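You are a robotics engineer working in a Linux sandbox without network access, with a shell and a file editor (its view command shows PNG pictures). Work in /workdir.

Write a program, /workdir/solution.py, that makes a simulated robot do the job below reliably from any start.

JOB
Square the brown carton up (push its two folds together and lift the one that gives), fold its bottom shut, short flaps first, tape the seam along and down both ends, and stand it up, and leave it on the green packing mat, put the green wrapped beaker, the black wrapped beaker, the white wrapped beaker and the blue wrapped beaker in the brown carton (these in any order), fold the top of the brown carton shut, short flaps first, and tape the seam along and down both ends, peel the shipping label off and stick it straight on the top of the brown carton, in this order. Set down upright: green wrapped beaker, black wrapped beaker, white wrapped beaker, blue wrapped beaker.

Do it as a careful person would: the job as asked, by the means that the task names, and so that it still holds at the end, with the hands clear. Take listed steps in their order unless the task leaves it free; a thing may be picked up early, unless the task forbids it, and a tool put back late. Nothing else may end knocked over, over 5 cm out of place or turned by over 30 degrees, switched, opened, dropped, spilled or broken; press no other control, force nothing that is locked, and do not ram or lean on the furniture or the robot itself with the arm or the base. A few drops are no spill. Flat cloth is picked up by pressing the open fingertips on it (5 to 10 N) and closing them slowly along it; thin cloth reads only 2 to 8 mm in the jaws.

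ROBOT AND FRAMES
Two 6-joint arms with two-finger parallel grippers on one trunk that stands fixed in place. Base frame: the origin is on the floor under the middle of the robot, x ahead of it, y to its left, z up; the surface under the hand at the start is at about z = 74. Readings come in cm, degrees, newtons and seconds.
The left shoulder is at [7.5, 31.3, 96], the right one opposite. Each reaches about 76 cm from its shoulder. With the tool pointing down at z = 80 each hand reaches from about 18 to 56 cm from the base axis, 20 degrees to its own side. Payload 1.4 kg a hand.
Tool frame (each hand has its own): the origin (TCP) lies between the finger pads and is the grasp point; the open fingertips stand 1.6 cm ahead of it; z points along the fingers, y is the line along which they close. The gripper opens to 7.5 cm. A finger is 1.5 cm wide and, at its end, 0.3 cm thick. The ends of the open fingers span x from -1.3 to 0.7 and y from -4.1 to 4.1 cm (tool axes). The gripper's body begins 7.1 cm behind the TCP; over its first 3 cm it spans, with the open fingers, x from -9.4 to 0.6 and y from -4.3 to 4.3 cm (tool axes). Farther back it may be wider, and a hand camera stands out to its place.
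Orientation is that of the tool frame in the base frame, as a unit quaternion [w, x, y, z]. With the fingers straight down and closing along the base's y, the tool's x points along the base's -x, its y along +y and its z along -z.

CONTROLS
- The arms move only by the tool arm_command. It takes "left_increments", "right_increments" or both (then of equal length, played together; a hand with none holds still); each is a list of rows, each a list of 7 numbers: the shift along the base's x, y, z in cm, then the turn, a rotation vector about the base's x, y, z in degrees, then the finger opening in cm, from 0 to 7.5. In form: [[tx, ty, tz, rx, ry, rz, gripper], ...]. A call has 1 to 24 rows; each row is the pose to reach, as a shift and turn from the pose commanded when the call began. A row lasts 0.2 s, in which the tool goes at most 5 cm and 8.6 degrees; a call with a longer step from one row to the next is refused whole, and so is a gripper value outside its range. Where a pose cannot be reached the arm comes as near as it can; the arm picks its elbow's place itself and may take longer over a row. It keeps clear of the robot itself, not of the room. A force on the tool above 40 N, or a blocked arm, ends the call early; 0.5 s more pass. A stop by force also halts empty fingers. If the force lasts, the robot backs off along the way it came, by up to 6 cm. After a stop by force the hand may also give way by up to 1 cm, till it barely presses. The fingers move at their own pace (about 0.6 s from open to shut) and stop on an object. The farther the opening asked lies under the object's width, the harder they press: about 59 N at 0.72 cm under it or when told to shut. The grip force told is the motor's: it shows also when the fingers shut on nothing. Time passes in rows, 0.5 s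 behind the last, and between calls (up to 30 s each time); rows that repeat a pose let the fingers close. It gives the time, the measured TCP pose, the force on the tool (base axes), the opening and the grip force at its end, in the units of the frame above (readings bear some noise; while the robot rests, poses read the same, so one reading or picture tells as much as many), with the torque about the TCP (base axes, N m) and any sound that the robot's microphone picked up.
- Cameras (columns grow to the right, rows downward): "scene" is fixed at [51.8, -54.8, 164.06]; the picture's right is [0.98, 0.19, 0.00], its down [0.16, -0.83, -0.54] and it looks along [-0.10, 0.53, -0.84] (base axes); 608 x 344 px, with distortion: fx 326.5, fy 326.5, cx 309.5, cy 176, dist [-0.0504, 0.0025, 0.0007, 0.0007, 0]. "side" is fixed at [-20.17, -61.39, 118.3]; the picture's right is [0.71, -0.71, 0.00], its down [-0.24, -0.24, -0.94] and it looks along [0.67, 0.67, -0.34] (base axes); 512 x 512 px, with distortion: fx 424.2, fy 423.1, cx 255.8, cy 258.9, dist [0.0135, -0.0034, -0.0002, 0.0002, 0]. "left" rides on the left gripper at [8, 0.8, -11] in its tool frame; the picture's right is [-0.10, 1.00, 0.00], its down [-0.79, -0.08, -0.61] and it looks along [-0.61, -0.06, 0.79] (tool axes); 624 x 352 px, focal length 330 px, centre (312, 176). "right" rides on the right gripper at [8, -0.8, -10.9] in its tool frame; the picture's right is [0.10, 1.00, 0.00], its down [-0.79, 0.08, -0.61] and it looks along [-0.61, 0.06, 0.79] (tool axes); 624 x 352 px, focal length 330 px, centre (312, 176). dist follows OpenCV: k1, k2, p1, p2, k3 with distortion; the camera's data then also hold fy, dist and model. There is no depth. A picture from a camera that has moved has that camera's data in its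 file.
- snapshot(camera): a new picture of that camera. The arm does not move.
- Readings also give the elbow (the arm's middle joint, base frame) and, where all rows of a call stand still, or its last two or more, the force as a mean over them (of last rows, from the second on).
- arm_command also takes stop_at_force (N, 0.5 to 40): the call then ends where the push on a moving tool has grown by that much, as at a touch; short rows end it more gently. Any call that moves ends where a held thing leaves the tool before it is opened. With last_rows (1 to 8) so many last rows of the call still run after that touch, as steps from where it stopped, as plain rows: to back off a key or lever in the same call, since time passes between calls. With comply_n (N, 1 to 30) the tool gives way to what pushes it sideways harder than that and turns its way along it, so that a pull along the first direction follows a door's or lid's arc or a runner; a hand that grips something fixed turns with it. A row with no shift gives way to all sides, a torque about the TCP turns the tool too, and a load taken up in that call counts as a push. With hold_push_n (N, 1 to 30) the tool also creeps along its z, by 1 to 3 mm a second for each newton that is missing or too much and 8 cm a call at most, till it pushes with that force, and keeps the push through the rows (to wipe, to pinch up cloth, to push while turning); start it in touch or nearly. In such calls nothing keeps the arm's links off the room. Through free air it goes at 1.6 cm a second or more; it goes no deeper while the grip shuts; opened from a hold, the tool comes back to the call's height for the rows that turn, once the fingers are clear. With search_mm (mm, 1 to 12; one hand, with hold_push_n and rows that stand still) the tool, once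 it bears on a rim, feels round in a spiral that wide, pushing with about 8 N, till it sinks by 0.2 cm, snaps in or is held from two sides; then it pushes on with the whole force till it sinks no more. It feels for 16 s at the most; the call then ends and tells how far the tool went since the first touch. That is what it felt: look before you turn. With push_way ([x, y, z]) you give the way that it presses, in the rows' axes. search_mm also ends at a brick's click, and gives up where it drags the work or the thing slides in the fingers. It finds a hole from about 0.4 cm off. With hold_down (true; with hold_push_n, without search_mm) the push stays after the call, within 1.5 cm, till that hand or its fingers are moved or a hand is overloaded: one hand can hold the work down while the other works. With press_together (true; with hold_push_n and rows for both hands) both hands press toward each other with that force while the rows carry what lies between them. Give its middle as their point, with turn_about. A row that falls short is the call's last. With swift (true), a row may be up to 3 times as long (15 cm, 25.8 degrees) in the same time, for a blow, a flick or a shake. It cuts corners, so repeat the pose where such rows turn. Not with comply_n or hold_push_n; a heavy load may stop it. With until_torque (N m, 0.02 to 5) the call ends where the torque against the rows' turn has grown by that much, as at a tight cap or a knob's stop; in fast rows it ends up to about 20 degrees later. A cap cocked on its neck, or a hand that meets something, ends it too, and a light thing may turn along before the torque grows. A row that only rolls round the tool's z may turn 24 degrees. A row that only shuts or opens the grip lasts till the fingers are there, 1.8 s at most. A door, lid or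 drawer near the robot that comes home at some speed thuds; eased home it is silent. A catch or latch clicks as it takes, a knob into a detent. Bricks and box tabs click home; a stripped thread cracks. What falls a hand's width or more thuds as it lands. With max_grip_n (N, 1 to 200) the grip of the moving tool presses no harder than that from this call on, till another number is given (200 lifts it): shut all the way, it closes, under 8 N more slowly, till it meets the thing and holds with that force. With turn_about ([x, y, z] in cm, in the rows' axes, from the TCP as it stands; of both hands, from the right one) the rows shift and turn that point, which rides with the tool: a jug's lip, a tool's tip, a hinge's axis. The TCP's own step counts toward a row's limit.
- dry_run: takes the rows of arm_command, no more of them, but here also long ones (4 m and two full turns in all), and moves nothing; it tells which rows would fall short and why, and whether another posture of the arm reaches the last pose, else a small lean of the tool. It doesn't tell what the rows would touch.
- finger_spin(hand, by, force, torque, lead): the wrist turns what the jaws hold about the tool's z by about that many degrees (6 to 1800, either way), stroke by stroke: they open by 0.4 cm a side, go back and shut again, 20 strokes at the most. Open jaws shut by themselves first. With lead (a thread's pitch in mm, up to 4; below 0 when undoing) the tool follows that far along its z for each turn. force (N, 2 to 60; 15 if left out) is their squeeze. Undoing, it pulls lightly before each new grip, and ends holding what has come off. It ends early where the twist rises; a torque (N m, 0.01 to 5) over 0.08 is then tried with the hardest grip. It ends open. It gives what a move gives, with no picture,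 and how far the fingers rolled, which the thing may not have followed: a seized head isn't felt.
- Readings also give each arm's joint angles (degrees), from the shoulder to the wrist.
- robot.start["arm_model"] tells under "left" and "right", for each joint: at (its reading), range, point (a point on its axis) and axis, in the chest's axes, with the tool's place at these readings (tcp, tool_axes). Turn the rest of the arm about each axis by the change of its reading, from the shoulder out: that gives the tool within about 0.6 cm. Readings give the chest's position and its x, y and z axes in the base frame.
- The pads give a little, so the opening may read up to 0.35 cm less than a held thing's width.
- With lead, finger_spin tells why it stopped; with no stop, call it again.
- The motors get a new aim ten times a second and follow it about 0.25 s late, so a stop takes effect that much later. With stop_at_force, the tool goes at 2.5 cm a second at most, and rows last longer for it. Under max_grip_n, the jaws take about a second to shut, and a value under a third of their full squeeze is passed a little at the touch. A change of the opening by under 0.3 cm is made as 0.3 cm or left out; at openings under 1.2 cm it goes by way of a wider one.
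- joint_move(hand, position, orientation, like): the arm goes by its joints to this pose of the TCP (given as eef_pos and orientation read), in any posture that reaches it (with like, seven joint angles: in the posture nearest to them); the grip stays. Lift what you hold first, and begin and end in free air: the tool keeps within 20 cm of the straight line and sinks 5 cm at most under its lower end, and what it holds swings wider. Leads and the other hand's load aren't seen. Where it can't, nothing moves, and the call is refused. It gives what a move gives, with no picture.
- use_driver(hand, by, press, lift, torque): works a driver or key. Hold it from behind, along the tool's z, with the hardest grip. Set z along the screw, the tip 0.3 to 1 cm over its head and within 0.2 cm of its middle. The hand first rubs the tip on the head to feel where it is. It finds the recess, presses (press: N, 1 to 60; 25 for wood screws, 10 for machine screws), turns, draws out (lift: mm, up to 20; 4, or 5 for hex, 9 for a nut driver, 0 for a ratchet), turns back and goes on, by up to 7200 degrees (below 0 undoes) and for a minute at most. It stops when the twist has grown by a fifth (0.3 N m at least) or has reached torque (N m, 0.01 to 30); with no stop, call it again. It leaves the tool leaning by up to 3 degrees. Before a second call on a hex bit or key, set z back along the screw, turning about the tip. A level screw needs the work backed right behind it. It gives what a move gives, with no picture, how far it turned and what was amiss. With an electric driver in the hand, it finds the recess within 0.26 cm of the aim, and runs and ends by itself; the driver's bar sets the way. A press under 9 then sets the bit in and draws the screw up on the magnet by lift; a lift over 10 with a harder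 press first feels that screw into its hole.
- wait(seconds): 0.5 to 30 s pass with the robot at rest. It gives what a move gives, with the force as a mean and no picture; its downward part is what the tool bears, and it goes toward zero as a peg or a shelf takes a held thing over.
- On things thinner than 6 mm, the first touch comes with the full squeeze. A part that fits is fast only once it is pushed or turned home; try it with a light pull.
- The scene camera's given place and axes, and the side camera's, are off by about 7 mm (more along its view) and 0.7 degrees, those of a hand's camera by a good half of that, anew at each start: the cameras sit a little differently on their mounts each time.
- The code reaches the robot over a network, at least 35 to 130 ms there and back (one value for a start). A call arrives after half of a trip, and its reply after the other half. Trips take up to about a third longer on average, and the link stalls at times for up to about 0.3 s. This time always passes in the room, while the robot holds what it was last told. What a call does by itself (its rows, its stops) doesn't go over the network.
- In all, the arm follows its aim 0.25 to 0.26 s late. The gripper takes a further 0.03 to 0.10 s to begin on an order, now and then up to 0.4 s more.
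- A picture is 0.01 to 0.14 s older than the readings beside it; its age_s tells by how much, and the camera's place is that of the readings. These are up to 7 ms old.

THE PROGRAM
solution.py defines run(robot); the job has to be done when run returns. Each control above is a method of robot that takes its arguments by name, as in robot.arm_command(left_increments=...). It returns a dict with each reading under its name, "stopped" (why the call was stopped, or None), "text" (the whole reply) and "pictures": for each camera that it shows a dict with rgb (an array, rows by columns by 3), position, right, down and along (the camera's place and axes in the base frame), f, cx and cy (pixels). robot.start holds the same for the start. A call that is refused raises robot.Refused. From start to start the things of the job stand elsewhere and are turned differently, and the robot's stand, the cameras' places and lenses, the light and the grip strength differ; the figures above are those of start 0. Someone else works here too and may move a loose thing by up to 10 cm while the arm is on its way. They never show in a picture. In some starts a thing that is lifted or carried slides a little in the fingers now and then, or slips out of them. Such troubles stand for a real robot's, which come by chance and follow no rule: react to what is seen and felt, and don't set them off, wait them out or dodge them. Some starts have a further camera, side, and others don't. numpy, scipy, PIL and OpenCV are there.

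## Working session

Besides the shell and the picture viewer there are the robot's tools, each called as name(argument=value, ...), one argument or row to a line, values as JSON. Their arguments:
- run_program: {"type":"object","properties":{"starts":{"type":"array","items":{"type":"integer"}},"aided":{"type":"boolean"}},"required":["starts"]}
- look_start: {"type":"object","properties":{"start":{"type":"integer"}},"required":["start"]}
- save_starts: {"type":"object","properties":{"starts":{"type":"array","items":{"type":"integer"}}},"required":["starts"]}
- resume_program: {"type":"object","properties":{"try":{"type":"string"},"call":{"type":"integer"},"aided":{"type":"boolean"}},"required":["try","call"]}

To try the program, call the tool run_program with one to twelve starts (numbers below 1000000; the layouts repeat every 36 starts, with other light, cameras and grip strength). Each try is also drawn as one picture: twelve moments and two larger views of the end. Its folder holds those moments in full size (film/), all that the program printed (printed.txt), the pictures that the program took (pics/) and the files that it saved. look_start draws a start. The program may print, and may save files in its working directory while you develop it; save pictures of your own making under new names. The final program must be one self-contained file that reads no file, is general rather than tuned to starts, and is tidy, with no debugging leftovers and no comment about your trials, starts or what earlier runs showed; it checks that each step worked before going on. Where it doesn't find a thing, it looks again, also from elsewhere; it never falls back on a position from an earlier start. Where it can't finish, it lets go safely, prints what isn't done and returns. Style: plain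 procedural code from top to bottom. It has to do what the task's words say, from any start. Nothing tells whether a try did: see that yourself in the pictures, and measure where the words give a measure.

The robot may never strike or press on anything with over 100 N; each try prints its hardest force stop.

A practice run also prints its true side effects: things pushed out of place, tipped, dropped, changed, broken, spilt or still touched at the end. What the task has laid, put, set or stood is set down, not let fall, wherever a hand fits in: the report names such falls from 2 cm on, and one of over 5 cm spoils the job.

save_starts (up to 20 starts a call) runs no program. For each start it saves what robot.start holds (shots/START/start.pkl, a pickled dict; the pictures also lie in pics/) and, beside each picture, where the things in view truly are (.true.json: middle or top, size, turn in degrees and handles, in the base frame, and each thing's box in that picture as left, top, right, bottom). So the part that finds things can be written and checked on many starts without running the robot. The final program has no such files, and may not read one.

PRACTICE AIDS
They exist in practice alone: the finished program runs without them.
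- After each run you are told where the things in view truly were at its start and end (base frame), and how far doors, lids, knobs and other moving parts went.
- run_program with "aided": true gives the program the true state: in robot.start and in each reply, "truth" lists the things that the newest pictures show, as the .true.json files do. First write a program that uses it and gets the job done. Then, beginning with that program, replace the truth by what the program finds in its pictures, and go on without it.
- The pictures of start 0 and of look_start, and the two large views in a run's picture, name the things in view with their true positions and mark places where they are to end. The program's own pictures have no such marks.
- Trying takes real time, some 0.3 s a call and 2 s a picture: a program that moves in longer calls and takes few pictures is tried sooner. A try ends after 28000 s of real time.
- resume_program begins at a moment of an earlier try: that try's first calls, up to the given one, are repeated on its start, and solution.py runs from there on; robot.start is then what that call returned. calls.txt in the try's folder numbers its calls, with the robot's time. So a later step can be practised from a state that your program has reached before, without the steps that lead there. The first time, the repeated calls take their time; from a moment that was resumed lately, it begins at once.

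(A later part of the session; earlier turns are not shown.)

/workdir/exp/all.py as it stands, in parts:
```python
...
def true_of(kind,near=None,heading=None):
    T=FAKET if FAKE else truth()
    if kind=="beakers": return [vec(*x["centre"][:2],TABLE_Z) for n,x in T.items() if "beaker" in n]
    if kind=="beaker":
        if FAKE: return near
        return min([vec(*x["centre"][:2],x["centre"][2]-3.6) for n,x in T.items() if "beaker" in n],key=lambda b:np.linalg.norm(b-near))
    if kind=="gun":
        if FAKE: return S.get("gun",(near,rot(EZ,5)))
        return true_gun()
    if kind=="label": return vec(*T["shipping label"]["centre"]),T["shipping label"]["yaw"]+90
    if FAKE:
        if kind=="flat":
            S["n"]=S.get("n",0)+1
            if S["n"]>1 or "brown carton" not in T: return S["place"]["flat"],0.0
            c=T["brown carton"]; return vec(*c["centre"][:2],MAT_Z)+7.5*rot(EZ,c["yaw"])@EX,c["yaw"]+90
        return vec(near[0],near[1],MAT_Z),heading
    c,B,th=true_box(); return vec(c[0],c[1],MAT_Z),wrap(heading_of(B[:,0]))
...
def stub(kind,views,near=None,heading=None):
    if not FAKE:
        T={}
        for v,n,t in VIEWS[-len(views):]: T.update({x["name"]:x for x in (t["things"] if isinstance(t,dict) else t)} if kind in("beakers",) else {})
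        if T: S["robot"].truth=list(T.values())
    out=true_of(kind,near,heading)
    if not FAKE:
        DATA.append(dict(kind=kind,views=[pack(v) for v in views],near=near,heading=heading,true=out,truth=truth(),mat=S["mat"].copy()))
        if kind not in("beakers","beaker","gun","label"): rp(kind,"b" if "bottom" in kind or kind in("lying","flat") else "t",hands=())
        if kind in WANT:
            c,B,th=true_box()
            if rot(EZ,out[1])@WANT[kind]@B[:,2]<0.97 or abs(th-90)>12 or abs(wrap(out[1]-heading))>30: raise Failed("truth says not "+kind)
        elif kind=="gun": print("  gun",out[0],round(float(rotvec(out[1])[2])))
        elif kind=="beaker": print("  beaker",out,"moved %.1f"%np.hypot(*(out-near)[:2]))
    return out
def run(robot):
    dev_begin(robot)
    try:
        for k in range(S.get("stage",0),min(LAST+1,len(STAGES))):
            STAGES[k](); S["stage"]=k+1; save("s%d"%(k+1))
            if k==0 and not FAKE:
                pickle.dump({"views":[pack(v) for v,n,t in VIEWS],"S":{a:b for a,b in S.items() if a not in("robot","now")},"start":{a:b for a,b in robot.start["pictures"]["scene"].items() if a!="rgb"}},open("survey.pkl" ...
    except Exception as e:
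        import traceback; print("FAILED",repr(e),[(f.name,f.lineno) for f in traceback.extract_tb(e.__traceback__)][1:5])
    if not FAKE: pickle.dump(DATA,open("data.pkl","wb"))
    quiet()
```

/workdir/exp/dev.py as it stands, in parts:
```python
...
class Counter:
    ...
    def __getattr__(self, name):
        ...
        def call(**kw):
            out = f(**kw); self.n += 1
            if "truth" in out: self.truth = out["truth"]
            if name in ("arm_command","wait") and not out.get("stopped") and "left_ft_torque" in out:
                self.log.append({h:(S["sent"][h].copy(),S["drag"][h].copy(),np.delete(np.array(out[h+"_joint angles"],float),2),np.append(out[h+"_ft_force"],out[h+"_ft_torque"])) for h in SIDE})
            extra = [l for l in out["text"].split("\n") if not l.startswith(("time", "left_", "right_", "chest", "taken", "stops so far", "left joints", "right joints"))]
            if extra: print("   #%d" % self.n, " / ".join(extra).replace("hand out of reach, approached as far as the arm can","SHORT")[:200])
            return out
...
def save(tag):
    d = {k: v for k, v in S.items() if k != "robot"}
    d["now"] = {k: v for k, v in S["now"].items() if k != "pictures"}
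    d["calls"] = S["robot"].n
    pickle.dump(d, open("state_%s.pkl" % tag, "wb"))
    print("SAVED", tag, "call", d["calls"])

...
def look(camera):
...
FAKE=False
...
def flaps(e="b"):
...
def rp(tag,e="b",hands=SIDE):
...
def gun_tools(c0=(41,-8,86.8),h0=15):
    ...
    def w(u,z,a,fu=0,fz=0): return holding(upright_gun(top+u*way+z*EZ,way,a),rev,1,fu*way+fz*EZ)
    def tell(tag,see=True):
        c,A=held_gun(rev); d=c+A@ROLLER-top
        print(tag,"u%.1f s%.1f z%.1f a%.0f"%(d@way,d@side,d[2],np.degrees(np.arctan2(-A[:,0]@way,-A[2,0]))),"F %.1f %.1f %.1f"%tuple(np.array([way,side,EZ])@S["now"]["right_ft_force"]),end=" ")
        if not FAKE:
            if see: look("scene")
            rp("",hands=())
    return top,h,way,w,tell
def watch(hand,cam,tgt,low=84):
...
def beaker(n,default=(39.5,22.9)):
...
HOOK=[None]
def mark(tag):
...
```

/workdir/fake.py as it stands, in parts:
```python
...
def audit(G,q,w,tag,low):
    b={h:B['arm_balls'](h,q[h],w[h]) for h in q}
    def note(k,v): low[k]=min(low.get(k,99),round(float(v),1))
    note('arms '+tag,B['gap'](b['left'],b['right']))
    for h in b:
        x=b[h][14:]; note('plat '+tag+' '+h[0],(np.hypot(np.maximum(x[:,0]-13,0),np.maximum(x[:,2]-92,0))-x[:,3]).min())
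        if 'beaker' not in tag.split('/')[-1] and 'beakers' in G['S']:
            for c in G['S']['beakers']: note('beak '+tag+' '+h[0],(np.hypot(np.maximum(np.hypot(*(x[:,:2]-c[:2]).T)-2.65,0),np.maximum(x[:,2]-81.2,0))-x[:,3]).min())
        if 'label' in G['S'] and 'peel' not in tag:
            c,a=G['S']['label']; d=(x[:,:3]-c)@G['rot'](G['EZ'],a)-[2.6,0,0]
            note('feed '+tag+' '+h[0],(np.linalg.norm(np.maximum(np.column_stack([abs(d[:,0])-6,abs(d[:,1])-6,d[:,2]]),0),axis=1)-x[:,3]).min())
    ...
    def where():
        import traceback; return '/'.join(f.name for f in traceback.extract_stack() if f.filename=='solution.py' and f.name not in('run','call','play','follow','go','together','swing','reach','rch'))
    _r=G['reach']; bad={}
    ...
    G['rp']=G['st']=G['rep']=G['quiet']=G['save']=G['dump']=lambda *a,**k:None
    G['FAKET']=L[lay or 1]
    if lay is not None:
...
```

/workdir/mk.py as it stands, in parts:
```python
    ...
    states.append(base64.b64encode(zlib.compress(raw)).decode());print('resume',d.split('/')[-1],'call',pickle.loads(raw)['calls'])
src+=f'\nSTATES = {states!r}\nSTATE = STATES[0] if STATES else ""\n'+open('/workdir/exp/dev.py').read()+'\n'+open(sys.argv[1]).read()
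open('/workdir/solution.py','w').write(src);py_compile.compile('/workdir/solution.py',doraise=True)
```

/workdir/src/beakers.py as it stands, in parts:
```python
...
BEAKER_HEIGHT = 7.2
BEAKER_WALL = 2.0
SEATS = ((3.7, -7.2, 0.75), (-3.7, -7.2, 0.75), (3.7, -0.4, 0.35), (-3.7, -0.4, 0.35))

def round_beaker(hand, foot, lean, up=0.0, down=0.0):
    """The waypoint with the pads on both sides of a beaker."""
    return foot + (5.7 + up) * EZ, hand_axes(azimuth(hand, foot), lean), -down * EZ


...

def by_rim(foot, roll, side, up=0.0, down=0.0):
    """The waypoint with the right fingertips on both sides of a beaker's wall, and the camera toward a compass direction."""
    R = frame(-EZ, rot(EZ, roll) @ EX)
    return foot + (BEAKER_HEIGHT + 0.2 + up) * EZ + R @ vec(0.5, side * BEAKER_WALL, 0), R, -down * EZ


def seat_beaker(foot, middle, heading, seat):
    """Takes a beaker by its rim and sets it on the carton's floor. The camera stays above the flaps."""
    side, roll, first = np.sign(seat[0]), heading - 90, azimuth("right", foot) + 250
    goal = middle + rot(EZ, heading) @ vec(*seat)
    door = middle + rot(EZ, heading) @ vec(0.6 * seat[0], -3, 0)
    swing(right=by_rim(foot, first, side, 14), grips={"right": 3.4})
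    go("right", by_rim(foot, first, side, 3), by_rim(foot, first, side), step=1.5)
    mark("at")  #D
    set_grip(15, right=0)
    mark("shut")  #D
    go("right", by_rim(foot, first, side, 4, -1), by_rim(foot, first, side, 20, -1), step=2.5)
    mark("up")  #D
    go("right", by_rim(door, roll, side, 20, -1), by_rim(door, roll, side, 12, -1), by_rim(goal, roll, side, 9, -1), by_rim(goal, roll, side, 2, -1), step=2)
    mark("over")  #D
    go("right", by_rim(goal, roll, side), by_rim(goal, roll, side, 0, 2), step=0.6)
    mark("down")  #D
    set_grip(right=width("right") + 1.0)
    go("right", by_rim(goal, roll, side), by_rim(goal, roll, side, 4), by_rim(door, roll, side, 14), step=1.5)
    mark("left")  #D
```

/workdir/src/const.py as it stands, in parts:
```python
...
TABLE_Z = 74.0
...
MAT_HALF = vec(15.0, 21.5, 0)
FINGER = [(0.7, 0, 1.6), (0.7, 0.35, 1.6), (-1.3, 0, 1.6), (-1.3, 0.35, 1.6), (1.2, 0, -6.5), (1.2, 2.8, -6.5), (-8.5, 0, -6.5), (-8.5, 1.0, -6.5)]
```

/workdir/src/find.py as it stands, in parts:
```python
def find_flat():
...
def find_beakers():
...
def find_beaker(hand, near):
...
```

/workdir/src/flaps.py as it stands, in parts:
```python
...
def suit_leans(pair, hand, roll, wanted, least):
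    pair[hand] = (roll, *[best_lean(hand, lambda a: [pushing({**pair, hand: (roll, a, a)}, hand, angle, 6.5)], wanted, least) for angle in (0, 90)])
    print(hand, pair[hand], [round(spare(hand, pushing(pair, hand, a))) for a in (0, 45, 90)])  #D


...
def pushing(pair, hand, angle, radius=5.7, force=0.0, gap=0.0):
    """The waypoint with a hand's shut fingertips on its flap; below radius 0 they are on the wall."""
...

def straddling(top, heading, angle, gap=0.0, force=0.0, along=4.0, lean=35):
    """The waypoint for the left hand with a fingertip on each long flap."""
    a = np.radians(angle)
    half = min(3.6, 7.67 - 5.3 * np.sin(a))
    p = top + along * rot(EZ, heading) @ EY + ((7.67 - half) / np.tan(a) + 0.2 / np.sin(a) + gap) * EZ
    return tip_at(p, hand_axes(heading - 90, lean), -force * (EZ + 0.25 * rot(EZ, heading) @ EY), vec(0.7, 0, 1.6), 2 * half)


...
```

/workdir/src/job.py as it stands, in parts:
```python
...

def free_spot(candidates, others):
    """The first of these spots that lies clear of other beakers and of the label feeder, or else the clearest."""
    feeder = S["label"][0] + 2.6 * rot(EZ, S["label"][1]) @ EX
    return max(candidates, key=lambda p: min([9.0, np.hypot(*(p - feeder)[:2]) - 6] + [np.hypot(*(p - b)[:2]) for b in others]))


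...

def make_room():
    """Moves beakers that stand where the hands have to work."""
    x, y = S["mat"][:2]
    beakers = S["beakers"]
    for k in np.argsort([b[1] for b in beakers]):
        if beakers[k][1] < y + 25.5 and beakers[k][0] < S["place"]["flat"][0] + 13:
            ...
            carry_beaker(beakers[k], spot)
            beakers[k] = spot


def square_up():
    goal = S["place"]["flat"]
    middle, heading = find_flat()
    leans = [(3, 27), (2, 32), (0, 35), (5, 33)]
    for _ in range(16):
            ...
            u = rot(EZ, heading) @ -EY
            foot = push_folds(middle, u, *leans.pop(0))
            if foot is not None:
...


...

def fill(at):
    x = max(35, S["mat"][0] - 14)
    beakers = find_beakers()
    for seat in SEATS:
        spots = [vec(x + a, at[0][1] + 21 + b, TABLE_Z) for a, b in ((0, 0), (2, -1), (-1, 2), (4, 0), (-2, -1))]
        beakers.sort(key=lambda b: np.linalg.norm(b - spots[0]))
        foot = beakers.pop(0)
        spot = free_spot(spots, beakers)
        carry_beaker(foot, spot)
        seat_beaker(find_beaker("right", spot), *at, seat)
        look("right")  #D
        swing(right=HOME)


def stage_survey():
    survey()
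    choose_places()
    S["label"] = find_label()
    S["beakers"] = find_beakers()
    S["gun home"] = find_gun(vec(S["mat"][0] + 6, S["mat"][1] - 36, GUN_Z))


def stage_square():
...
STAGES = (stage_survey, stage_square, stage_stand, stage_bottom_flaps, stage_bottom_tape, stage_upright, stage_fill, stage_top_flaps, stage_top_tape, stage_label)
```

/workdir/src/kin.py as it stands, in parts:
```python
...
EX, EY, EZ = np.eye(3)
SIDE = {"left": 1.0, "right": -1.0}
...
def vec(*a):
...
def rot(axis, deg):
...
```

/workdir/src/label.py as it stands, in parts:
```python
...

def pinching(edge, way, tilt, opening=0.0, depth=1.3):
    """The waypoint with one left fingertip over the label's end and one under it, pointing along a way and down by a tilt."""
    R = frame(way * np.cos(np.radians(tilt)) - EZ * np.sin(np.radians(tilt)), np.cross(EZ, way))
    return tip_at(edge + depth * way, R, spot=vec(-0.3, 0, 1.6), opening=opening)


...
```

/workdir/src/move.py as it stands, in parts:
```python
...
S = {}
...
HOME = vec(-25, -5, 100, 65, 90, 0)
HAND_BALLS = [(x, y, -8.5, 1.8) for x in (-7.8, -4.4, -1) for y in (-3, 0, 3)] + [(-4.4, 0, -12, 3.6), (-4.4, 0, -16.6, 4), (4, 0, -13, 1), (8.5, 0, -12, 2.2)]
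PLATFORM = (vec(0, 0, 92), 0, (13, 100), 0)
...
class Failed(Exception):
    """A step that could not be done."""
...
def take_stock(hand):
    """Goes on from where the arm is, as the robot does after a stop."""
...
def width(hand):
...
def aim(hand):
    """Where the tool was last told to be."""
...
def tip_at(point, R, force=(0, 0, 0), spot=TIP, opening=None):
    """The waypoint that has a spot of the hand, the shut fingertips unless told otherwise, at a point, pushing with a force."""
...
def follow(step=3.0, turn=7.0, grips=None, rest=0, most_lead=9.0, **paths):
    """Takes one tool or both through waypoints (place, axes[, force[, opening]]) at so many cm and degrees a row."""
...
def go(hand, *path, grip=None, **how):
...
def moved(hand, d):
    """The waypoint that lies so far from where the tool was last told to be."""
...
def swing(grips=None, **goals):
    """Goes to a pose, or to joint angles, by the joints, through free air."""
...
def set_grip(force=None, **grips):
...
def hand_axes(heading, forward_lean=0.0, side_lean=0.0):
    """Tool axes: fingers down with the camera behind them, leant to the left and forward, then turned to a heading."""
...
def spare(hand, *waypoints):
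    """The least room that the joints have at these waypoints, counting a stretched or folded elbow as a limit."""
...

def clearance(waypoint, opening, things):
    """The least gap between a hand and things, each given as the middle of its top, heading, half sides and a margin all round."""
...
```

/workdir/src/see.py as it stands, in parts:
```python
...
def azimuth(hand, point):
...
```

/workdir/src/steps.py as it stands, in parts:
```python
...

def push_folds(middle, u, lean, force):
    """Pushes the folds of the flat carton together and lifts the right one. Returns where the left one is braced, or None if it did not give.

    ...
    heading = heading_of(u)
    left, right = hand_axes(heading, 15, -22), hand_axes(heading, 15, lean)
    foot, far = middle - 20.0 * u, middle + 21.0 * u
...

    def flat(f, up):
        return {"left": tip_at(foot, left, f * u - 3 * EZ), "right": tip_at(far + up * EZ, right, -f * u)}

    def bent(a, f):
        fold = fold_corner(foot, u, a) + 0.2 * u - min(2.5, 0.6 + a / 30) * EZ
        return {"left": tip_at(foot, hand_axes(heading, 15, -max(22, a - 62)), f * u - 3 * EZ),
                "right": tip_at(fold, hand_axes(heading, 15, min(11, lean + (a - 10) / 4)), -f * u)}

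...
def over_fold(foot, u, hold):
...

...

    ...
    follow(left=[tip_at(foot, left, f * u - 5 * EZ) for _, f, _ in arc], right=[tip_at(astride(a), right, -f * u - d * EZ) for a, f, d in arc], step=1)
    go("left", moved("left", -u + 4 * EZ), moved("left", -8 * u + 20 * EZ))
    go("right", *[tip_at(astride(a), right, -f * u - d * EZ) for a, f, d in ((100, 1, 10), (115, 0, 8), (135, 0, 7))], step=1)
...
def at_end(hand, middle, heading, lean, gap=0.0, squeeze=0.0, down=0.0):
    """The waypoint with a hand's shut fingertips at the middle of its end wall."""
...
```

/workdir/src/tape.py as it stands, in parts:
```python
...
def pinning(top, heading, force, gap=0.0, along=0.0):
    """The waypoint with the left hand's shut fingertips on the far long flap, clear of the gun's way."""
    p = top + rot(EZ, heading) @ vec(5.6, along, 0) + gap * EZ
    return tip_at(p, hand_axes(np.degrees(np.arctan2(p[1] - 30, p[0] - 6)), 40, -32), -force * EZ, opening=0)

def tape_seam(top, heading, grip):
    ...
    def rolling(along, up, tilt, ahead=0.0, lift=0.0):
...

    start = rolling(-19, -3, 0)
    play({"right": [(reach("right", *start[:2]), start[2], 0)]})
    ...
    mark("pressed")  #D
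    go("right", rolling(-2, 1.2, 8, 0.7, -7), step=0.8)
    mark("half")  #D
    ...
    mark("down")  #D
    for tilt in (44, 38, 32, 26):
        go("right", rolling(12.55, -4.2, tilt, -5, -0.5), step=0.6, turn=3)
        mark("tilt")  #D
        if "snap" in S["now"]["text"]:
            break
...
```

```bash
cd /workdir && python3 - <<'E'
s=open('src/move.py').read()
a=s.index('def clearance')
s=s[:a]+'''def gap_to(balls, things):
    """The least gap between balls (x, y, z, radius) and things, each given as the middle of its top, heading, half sides and a margin all round."""
    balls, gaps = np.array(balls, float), [99.0]
    for top, heading, half, margin in things:
        local = (balls[:, :3] - top) @ rot(EZ, heading)
        level = np.hypot(*np.maximum(np.abs(local[:, :2]) - half, 0).T) - margin
        gaps.append((np.hypot(np.maximum(level, 0), np.maximum(local[:, 2], 0)) - balls[:, 3]).min())
    return min(gaps)


def clearance(waypoints, opening, things):
    """The least gap between things and a hand at these waypoints."""
    fingers = [(x * t, side * (opening / 2 + 0.2 + wide * t), 1.2 - 7.2 * t, 0.5 + 0.5 * t) for side in (-1, 1) for x, wide in ((0, 1), (-7, 0.4)) for t in (0, 0.3, 0.65, 1)]
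    balls = np.array(HAND_BALLS + fingers)
    return gap_to(np.vstack([np.column_stack([w[0] + balls[:, :3] @ w[1].T, balls[:, 3]]) for w in waypoints]), things)
'''
open('src/move.py','w').write(s)

s=open('src/steps.py').read()
s=s.replace('''def push_folds(middle, u, lean, force):''','''def at_left_fold(middle, heading):
    """The waypoint for the left hand beside the flat carton, leaning back as far as it takes to clear the label feeder."""
    choices = [tip_at(middle + 20 * rot(EZ, heading) @ EY, hand_axes(heading, lean, -22)) for lean in (15, 22, 29, 36)]
    return max(choices, key=lambda w: min(clearance([w], 0, [feeder()]), 1.5))


def push_folds(middle, u, lean, force):''')
s=s.replace("left, right = hand_axes(heading, 15, -22), hand_axes(heading, 15, lean)","left, right = at_left_fold(middle, heading)[1], hand_axes(heading, 15, lean)")
s=s.replace('''tip_at(foot, hand_axes(heading, 15, -max(22, a - 62)), f * u - 3 * EZ)''','''tip_at(foot, left, f * u - 3 * EZ)''')
s=s.replace('''moved("left", -u + 4 * EZ), moved("left", -8 * u + 20 * EZ)''','''moved("left", -1.5 * u + 6 * EZ), moved("left", -8 * u + 20 * EZ)''')
open('src/steps.py','w').write(s)

s=open('src/label.py').read()
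s=s.replace('''

def pinching(''','''

def feeder():
    middle, heading = S["label"]
    return middle + 2.6 * rot(EZ, heading) @ EX, heading, (6, 6), 0


def pinching(''',1)
open('src/label.py','w').write(s)

s=open('src/beakers.py').read()
a=s.index('def round_beaker'); b=s.index('def by_rim')
s=s[:a]+'''def standing(beakers):
    return [(foot + BEAKER_HEIGHT * EZ, 0, (0, 0), BEAKER_RADIUS) for foot in beakers]


def round_beaker(foot, heading, lean, up=0.0, down=0.0):
    """The waypoint with the pads on both sides of a beaker."""
    return foot + (5.7 + up) * EZ, hand_axes(heading, lean), -down * EZ


def best_hold(hand, foot, lean, things):
    """How good the best heading for the hand round a beaker is, and that heading."""
    def worth(turn):
        low, high = (round_beaker(foot, azimuth(hand, foot) + turn, lean, up) for up in (0, 10))
        return min(spare(hand, low, high), 12) + 8 * min(clearance([low], 7.5, things), 2) - abs(turn) / 40, azimuth(hand, foot) + turn
    return max(worth(turn) for turn in range(-90, 91, 15))


def bring_beaker(hand, foot, spot, things):
    """Carries a beaker to a spot, low over the table where the way is free. Returns False if the fingers missed it."""
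    holds = [(lean, *best_hold(hand, foot, lean, things), *best_hold(hand, spot, lean, things)) for lean in range(6, 55, 8)]
    lean, _, first, _, last = max(holds, key=lambda h: h[1] + h[3] - abs(h[0] - 22) / 8)

    def carrying(t, *how):
        return round_beaker(foot + (spot - foot) * t, first + (last - first) * t, lean, *how)

    way = np.linspace(0, 1, 12)
    free = clearance([carrying(t, 2.5) for t in way], 5.3, things) > 1 and gap_to([(*(foot + (spot - foot) * t), BEAKER_RADIUS) for t in way], things) > 1.5
    swing(**{hand: carrying(0, 11)}, grips={hand: 7.5})
    if moved_away(hand, foot):
        return False
    go(hand, carrying(0, 3), carrying(0), step=1.5)
    set_grip(18, **{hand: 0})
    mark("shut")  #D
    held = 4.5 < width(hand) < 5.8 or FAKE
    if held:
        S["holding"] = "beaker"
        go(hand, carrying(0, 2.5, -1), *[carrying(t, 2.5 if free else 10, -1) for t in (0, 0.5, 1)], carrying(1, 2, -1), step=2.5)
        go(hand, carrying(1), carrying(1, 0, 2), step=0.6)
        S["holding"] = None
    set_grip(**{hand: 7.5})
    go(hand, carrying(held), carrying(held, 3), carrying(held, 14), step=2)
    return held


'''+s[b:]
s=s.replace("BEAKER_WALL = 2.0","BEAKER_RADIUS = 2.65\nBEAKER_WALL = 2.0")
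a=s.index('    swing(right=by_rim(foot, first')
s=s[:a]+'''    swing(right=by_rim(foot, first, side, 14), grips={"right": 3.4})
    go("right", by_rim(foot, first, side, 5))
    if moved_away("right", foot):
        go("right", by_rim(foot, first, side, 14))
        return False
    go("right", by_rim(foot, first, side, 2), by_rim(foot, first, side), step=1.5)
    set_grip(25, right=0)
    go("right", by_rim(foot, first, side, 2, -1), step=1, rest=2)
    mark("shut")  #D
    if not 0.25 < width("right") < 1.2 and not FAKE:
        go("right", by_rim(foot, first, side))
        set_grip(right=3.4)
        go("right", by_rim(foot, first, side, 14))
        return False
    S["holding"] = "beaker"
    go("right", by_rim(foot, first, side, 4, -1), by_rim(foot, first, side, 20, -1), step=2.5)
    go("right", by_rim(door, roll, side, 20, -1), by_rim(door, roll, side, 12, -1), by_rim(goal, roll, side, 9, -1), by_rim(goal, roll, side, 2, -1), step=2)
    mark("over")  #D
    go("right", by_rim(goal, roll, side), by_rim(goal, roll, side, 0, 2), step=0.6)
    S["holding"] = None
    set_grip(right=width("right") + 1.0)
    go("right", by_rim(goal, roll, side), by_rim(goal, roll, side, 4), by_rim(door, roll, side, 14), step=1.5)
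    return True
'''
s=s.replace('''sets it on the carton's floor. The camera stays above the flaps."""''','''sets it on the carton's floor. Returns False if the fingers missed it.

    The grip is shallow, so that the camera stays above the flaps."""''')
open('src/beakers.py','w').write(s)

s=open('src/find.py').read()
s+='''

def moved_away(hand, foot):
    return np.hypot(*(stub("beaker", [look(hand)], foot) - foot)[:2]) > 1.0
'''
open('src/find.py','w').write(s)

s=open('src/tape.py').read()
s=s.replace('''    p = top + rot(EZ, heading) @ vec(5.6, along, 0) + gap * EZ
    return tip_at(p, hand_axes(np.degrees(np.arctan2(p[1] - 30, p[0] - 6)), 40, -32), -force * EZ, opening=0)''','''    p = top + rot(EZ, heading) @ vec(5.8, along, 0) + gap * EZ
    return tip_at(p, hand_axes(azimuth("left", p), 46, -34), -force * EZ, opening=0)''')
s=s.replace("rolling(-2, 1.2, 8, 0.7, -7)","rolling(-2.3, 1.2, 2, 0.7, -7)")
s=s.replace('''    for tilt in (44, 38, 32, 26):''','''    S["heard"] = 0
    for tilt in (44, 38, 32, 26):''').replace('''if "snap" in S["now"]["text"]:''','''if S["heard"]:''')
open('src/tape.py','w').write(s)
s=open('src/flaps.py').read()
s=s.replace("along=4.0, lean=35","along=4.0, lean=40")
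open('src/flaps.py','w').write(s)

s=open('src/job.py').read()
a=s.index('def free_spot'); b=s.index('def square_up')
s=s[:a]+'''def free_spot(candidates, things):
    """The first of these spots where a beaker stands clear of things, or else the clearest."""
    return max(candidates, key=lambda p: min(gap_to([(*p, BEAKER_RADIUS)], things), 4))


def move_beaker(foot, spot, things):
    """Brings a beaker to a spot, with a fresh look at it before each go."""
    for _ in range(4):
        hand = "left" if foot[1] > -8 else "right"
        foot = find_beaker(hand, foot)
        if attempt(bring_beaker, hand, foot, spot, things + [PLATFORM, feeder()]):
            swing(**{hand: HOME})
            return
    raise Failed("a beaker could not be moved")


def attempt(step, *how):
    """Does a step. If it fails, lets go, lifts the hands and returns None."""
    try:
        return step(*how)
    except Failed as trouble:
        print("Trying again:", trouble)
        stand_clear()


def stand_clear():
    S["holding"] = None
    for hand in SIDE:
        take_stock(hand)
    follow(**{h: [(aim(h)[0] + max(0.0, min(12, 100 - aim(h)[0][2])) * EZ, aim(h)[1])] for h in SIDE}, step=1.5)
    swing(left=HOME, right=HOME)


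def in_the_way(foot, flat):
    """Whether a beaker stands where the flat carton is to slide or the left hand is to work."""
    goal, turn = S["place"]["flat"], S["place"]["turn"]
    swept = [(flat[0] + (goal - flat[0]) * t + EZ, flat[1] * (1 - s), FLAT_HALF, 0) for t, s in ((0, 0.3), (0, 0.6), (0.3, 0.8), (0.6, 0.5), (1, 1))]
    hands = [at_left_fold(goal, 0)] + [at_end("left", c + 7.8 * EZ, 0, lean, 3) for c in (goal + 7.2 * EY, turn) for lean in (-22, 10, 40, 66)]
    return foot[1] < S["mat"][1] + 21 or gap_to([(*foot, BEAKER_RADIUS)], swept) < 1.5 or clearance(hands, 0, standing([foot])) < 2.5


def make_room(flat):
    """Moves beakers that stand in the way."""
    x, y = S["mat"][:2]
    beakers = S["beakers"]
    spots = [vec(a, b, TABLE_Z) for a in np.arange(max(29, x - 13), x + 14, 2.5) for b in np.arange(y + 26, y + 47, 2.5) if 25 < np.hypot(a - 6, b - 30) < 55]
    spots = [p for p in spots if not in_the_way(p, flat)]
    for k in np.argsort([b[1] for b in beakers])[::-1]:
        if in_the_way(beakers[k], flat):
            others = standing(beakers[:k] + beakers[k + 1:])
            spot = free_spot(sorted(spots, key=lambda p: np.linalg.norm(p - beakers[k])), others + [feeder()])
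            move_beaker(beakers[k], spot, others)
            beakers[k] = spot


'''+s[b:]
s=s.replace('''    middle, heading = find_flat()
    leans''','''    middle, heading = find_flat()
    leans''').replace("foot = push_folds(middle, u, *leans.pop(0))","foot = attempt(push_folds, middle, u, *leans.pop(0))")
s=s.replace("    make_room()\n","    make_room(find_flat())\n")
a=s.index('def fill('); b=s.index('def stage_survey')
s=s[:a]+'''def fill(at):
    """The left hand sets each beaker down beside the carton, and the right hand lifts it in."""
    x = max(35, S["mat"][0] - 14)
    spots = [vec(x + a, at[0][1] + 21 + b, TABLE_Z) for a, b in ((0, 0), (2, -1), (-1, 2), (4, 0), (-2, -1))]
    carton = (at[0] + 18 * EZ, at[1], (7.9, 11.4), 0)
    S["beakers"] = beakers = find_beakers()
    for seat in SEATS:
        beakers.sort(key=lambda b: np.linalg.norm(b - spots[0]))
        foot = beakers.pop(0)
        spot = free_spot(spots, standing(beakers) + [feeder()])
        move_beaker(foot, spot, standing(beakers) + [carton])
        for _ in range(4):
            spot = find_beaker("right", spot)
            if attempt(seat_beaker, spot, *at, seat):
                break
        else:
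            raise Failed("a beaker could not be lifted into the carton")
        look("right")  #D
        swing(right=HOME)


'''+s[b:]
open('src/job.py','w').write(s)
s=open('src/const.py').read()
s=s.replace("FINGER =","FLAT_HALF = (12.6, 18.8)\nFINGER =")
open('src/const.py','w').write(s)
s=open('fake.py').read()
s=s.replace("if 'beaker' not in tag.split('/')[-1] and","if 'bring_beaker' not in tag and").replace("'swing','reach','rch')","'swing','reach','rch','send','attempt','set_grip')")
s=s.replace("G['FAKET']=L[lay or 1]","G['FAKET']=L[1 if lay is None else lay]")
open('fake.py','w').write(s)
s=open('exp/all.py').read()
s=s.replace('S["n"]>1 or','S["n"]>2 or')
open('exp/all.py','w').write(s)
E
python3 mk.py exp/all.py; (AUDIT=1.2 python3 fake.py $(seq 0 17) > tmp/a0.txt 2>&1 &  AUDIT=1.2 python3 fake.py $(seq 18 35) > tmp/a1.txt 2>&1; wait)
cat > tmp/sum.py <<'E'
import ast,re,collections
A=collections.defaultdict(list);lay=None
for l in open('/workdir/tmp/a0.txt').readlines()+open('/workdir/tmp/a1.txt').readlines():
    m=re.match(r'(\d+) \[.*leant: (.*)',l)
    if m:
        lay=int(m.group(1))
        for k,v in ast.literal_eval(m.group(2)).items():
            if v>16: A['lean '+k].append((-v,lay))
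    elif l.strip().startswith('{'):
        for k,v in ast.literal_eval(l.strip()).items(): A[k].append((v,lay))
    else: print(l.strip()[:200])
for k in sorted(A): print(k,len(A[k]),sorted(A[k])[:5])
E
python3 tmp/sum.py
```

```text
arms survey/find_beakers/<genexpr>/inspect 3 [(-2.2, 21), (-0.5, 20), (-0.5, 35)]
beak square/square_up/over_fold l 8 [(-1.0, 33), (-0.7, 23), (-0.7, 30), (0.5, 32), (0.6, 24)]
beak square/square_up/push_folds l 5 [(0.0, 33), (0.3, 23), (0.3, 30), (1.1, 24), (1.1, 34)]
beak stand/quarter_turn/turn_over l 2 [(0.5, 30), (0.9, 29)]
plat fill/fill/move_beaker/bring_beaker l 1 [(0.8, 26)]
plat top_tape/close_and_tape/tape_seam r 10 [(-0.2, 18), (-0.2, 26), (-0.2, 27), (-0.2, 29), (-0.2, 30)]
```

```bash
cd /workdir && sed -i 's/start = rolling(-19, -3, 0)/start = rolling(-17.5, -3, 0)/' src/tape.py && python3 - <<'E'
s=open('exp/all.py').read()
s=s.replace('''    if not FAKE:
        T={}
''','''    if not FAKE:
        if kind not in("beakers","beaker","label"): views=views+[look("scene")]
        T={}
''')
s=s.replace('''if kind in("beakers",) else {})''',''')''').replace('''            STAGES[k]();''','''            HOOK[0]=(lambda t:(look("scene"),rp(t,"t",hands=())) if t in("both","free","down","away","level") else 0) if k==7 else None
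            STAGES[k]();''')
s=s.replace('''elif kind=="beaker": print(''','''elif kind=="beaker" and np.hypot(*(out-near)[:2])>0.9: print(''')
open('exp/all.py','w').write(s)
s=open('src/flaps.py').read()
s=s.replace('''    print(hand, pair[hand], [round(spare(hand, pushing(pair, hand, a))) for a in (0, 45, 90)])  #D\n''','')
open('src/flaps.py','w').write(s)
s=open('exp/dev.py').read()
s=s.replace('''            if extra: print("   #%d" % self.n, " / ".join(extra)''','''            if extra and extra[0].startswith("heard") and len(extra)==1: print("#%d:%s"%(self.n,extra[0][7:].replace(", ","").replace("rip","r")),end=" ")
            elif extra: print("   #%d" % self.n, " / ".join(extra)''').replace('''    print("SAVED", tag, "call", d["calls"])''','''    print("[%s %d]"%(tag, d["calls"]),end=" ")''')
open('exp/dev.py','w').write(s)
E
python3 mk.py exp/all.py; python3 fake.py 3
```

```text
3 [ 47.5 -15. ] 366 calls; leant: {'bottom_flaps/place_carton/shift_carton r': 14, 'upright/place_carton/shift_carton r': 14, 'fill/fill/seat_beaker r': 12, 'top_flaps/place_carton/shift_carton r': 10, 'label/place_carton/shift_carton r': 9}
```

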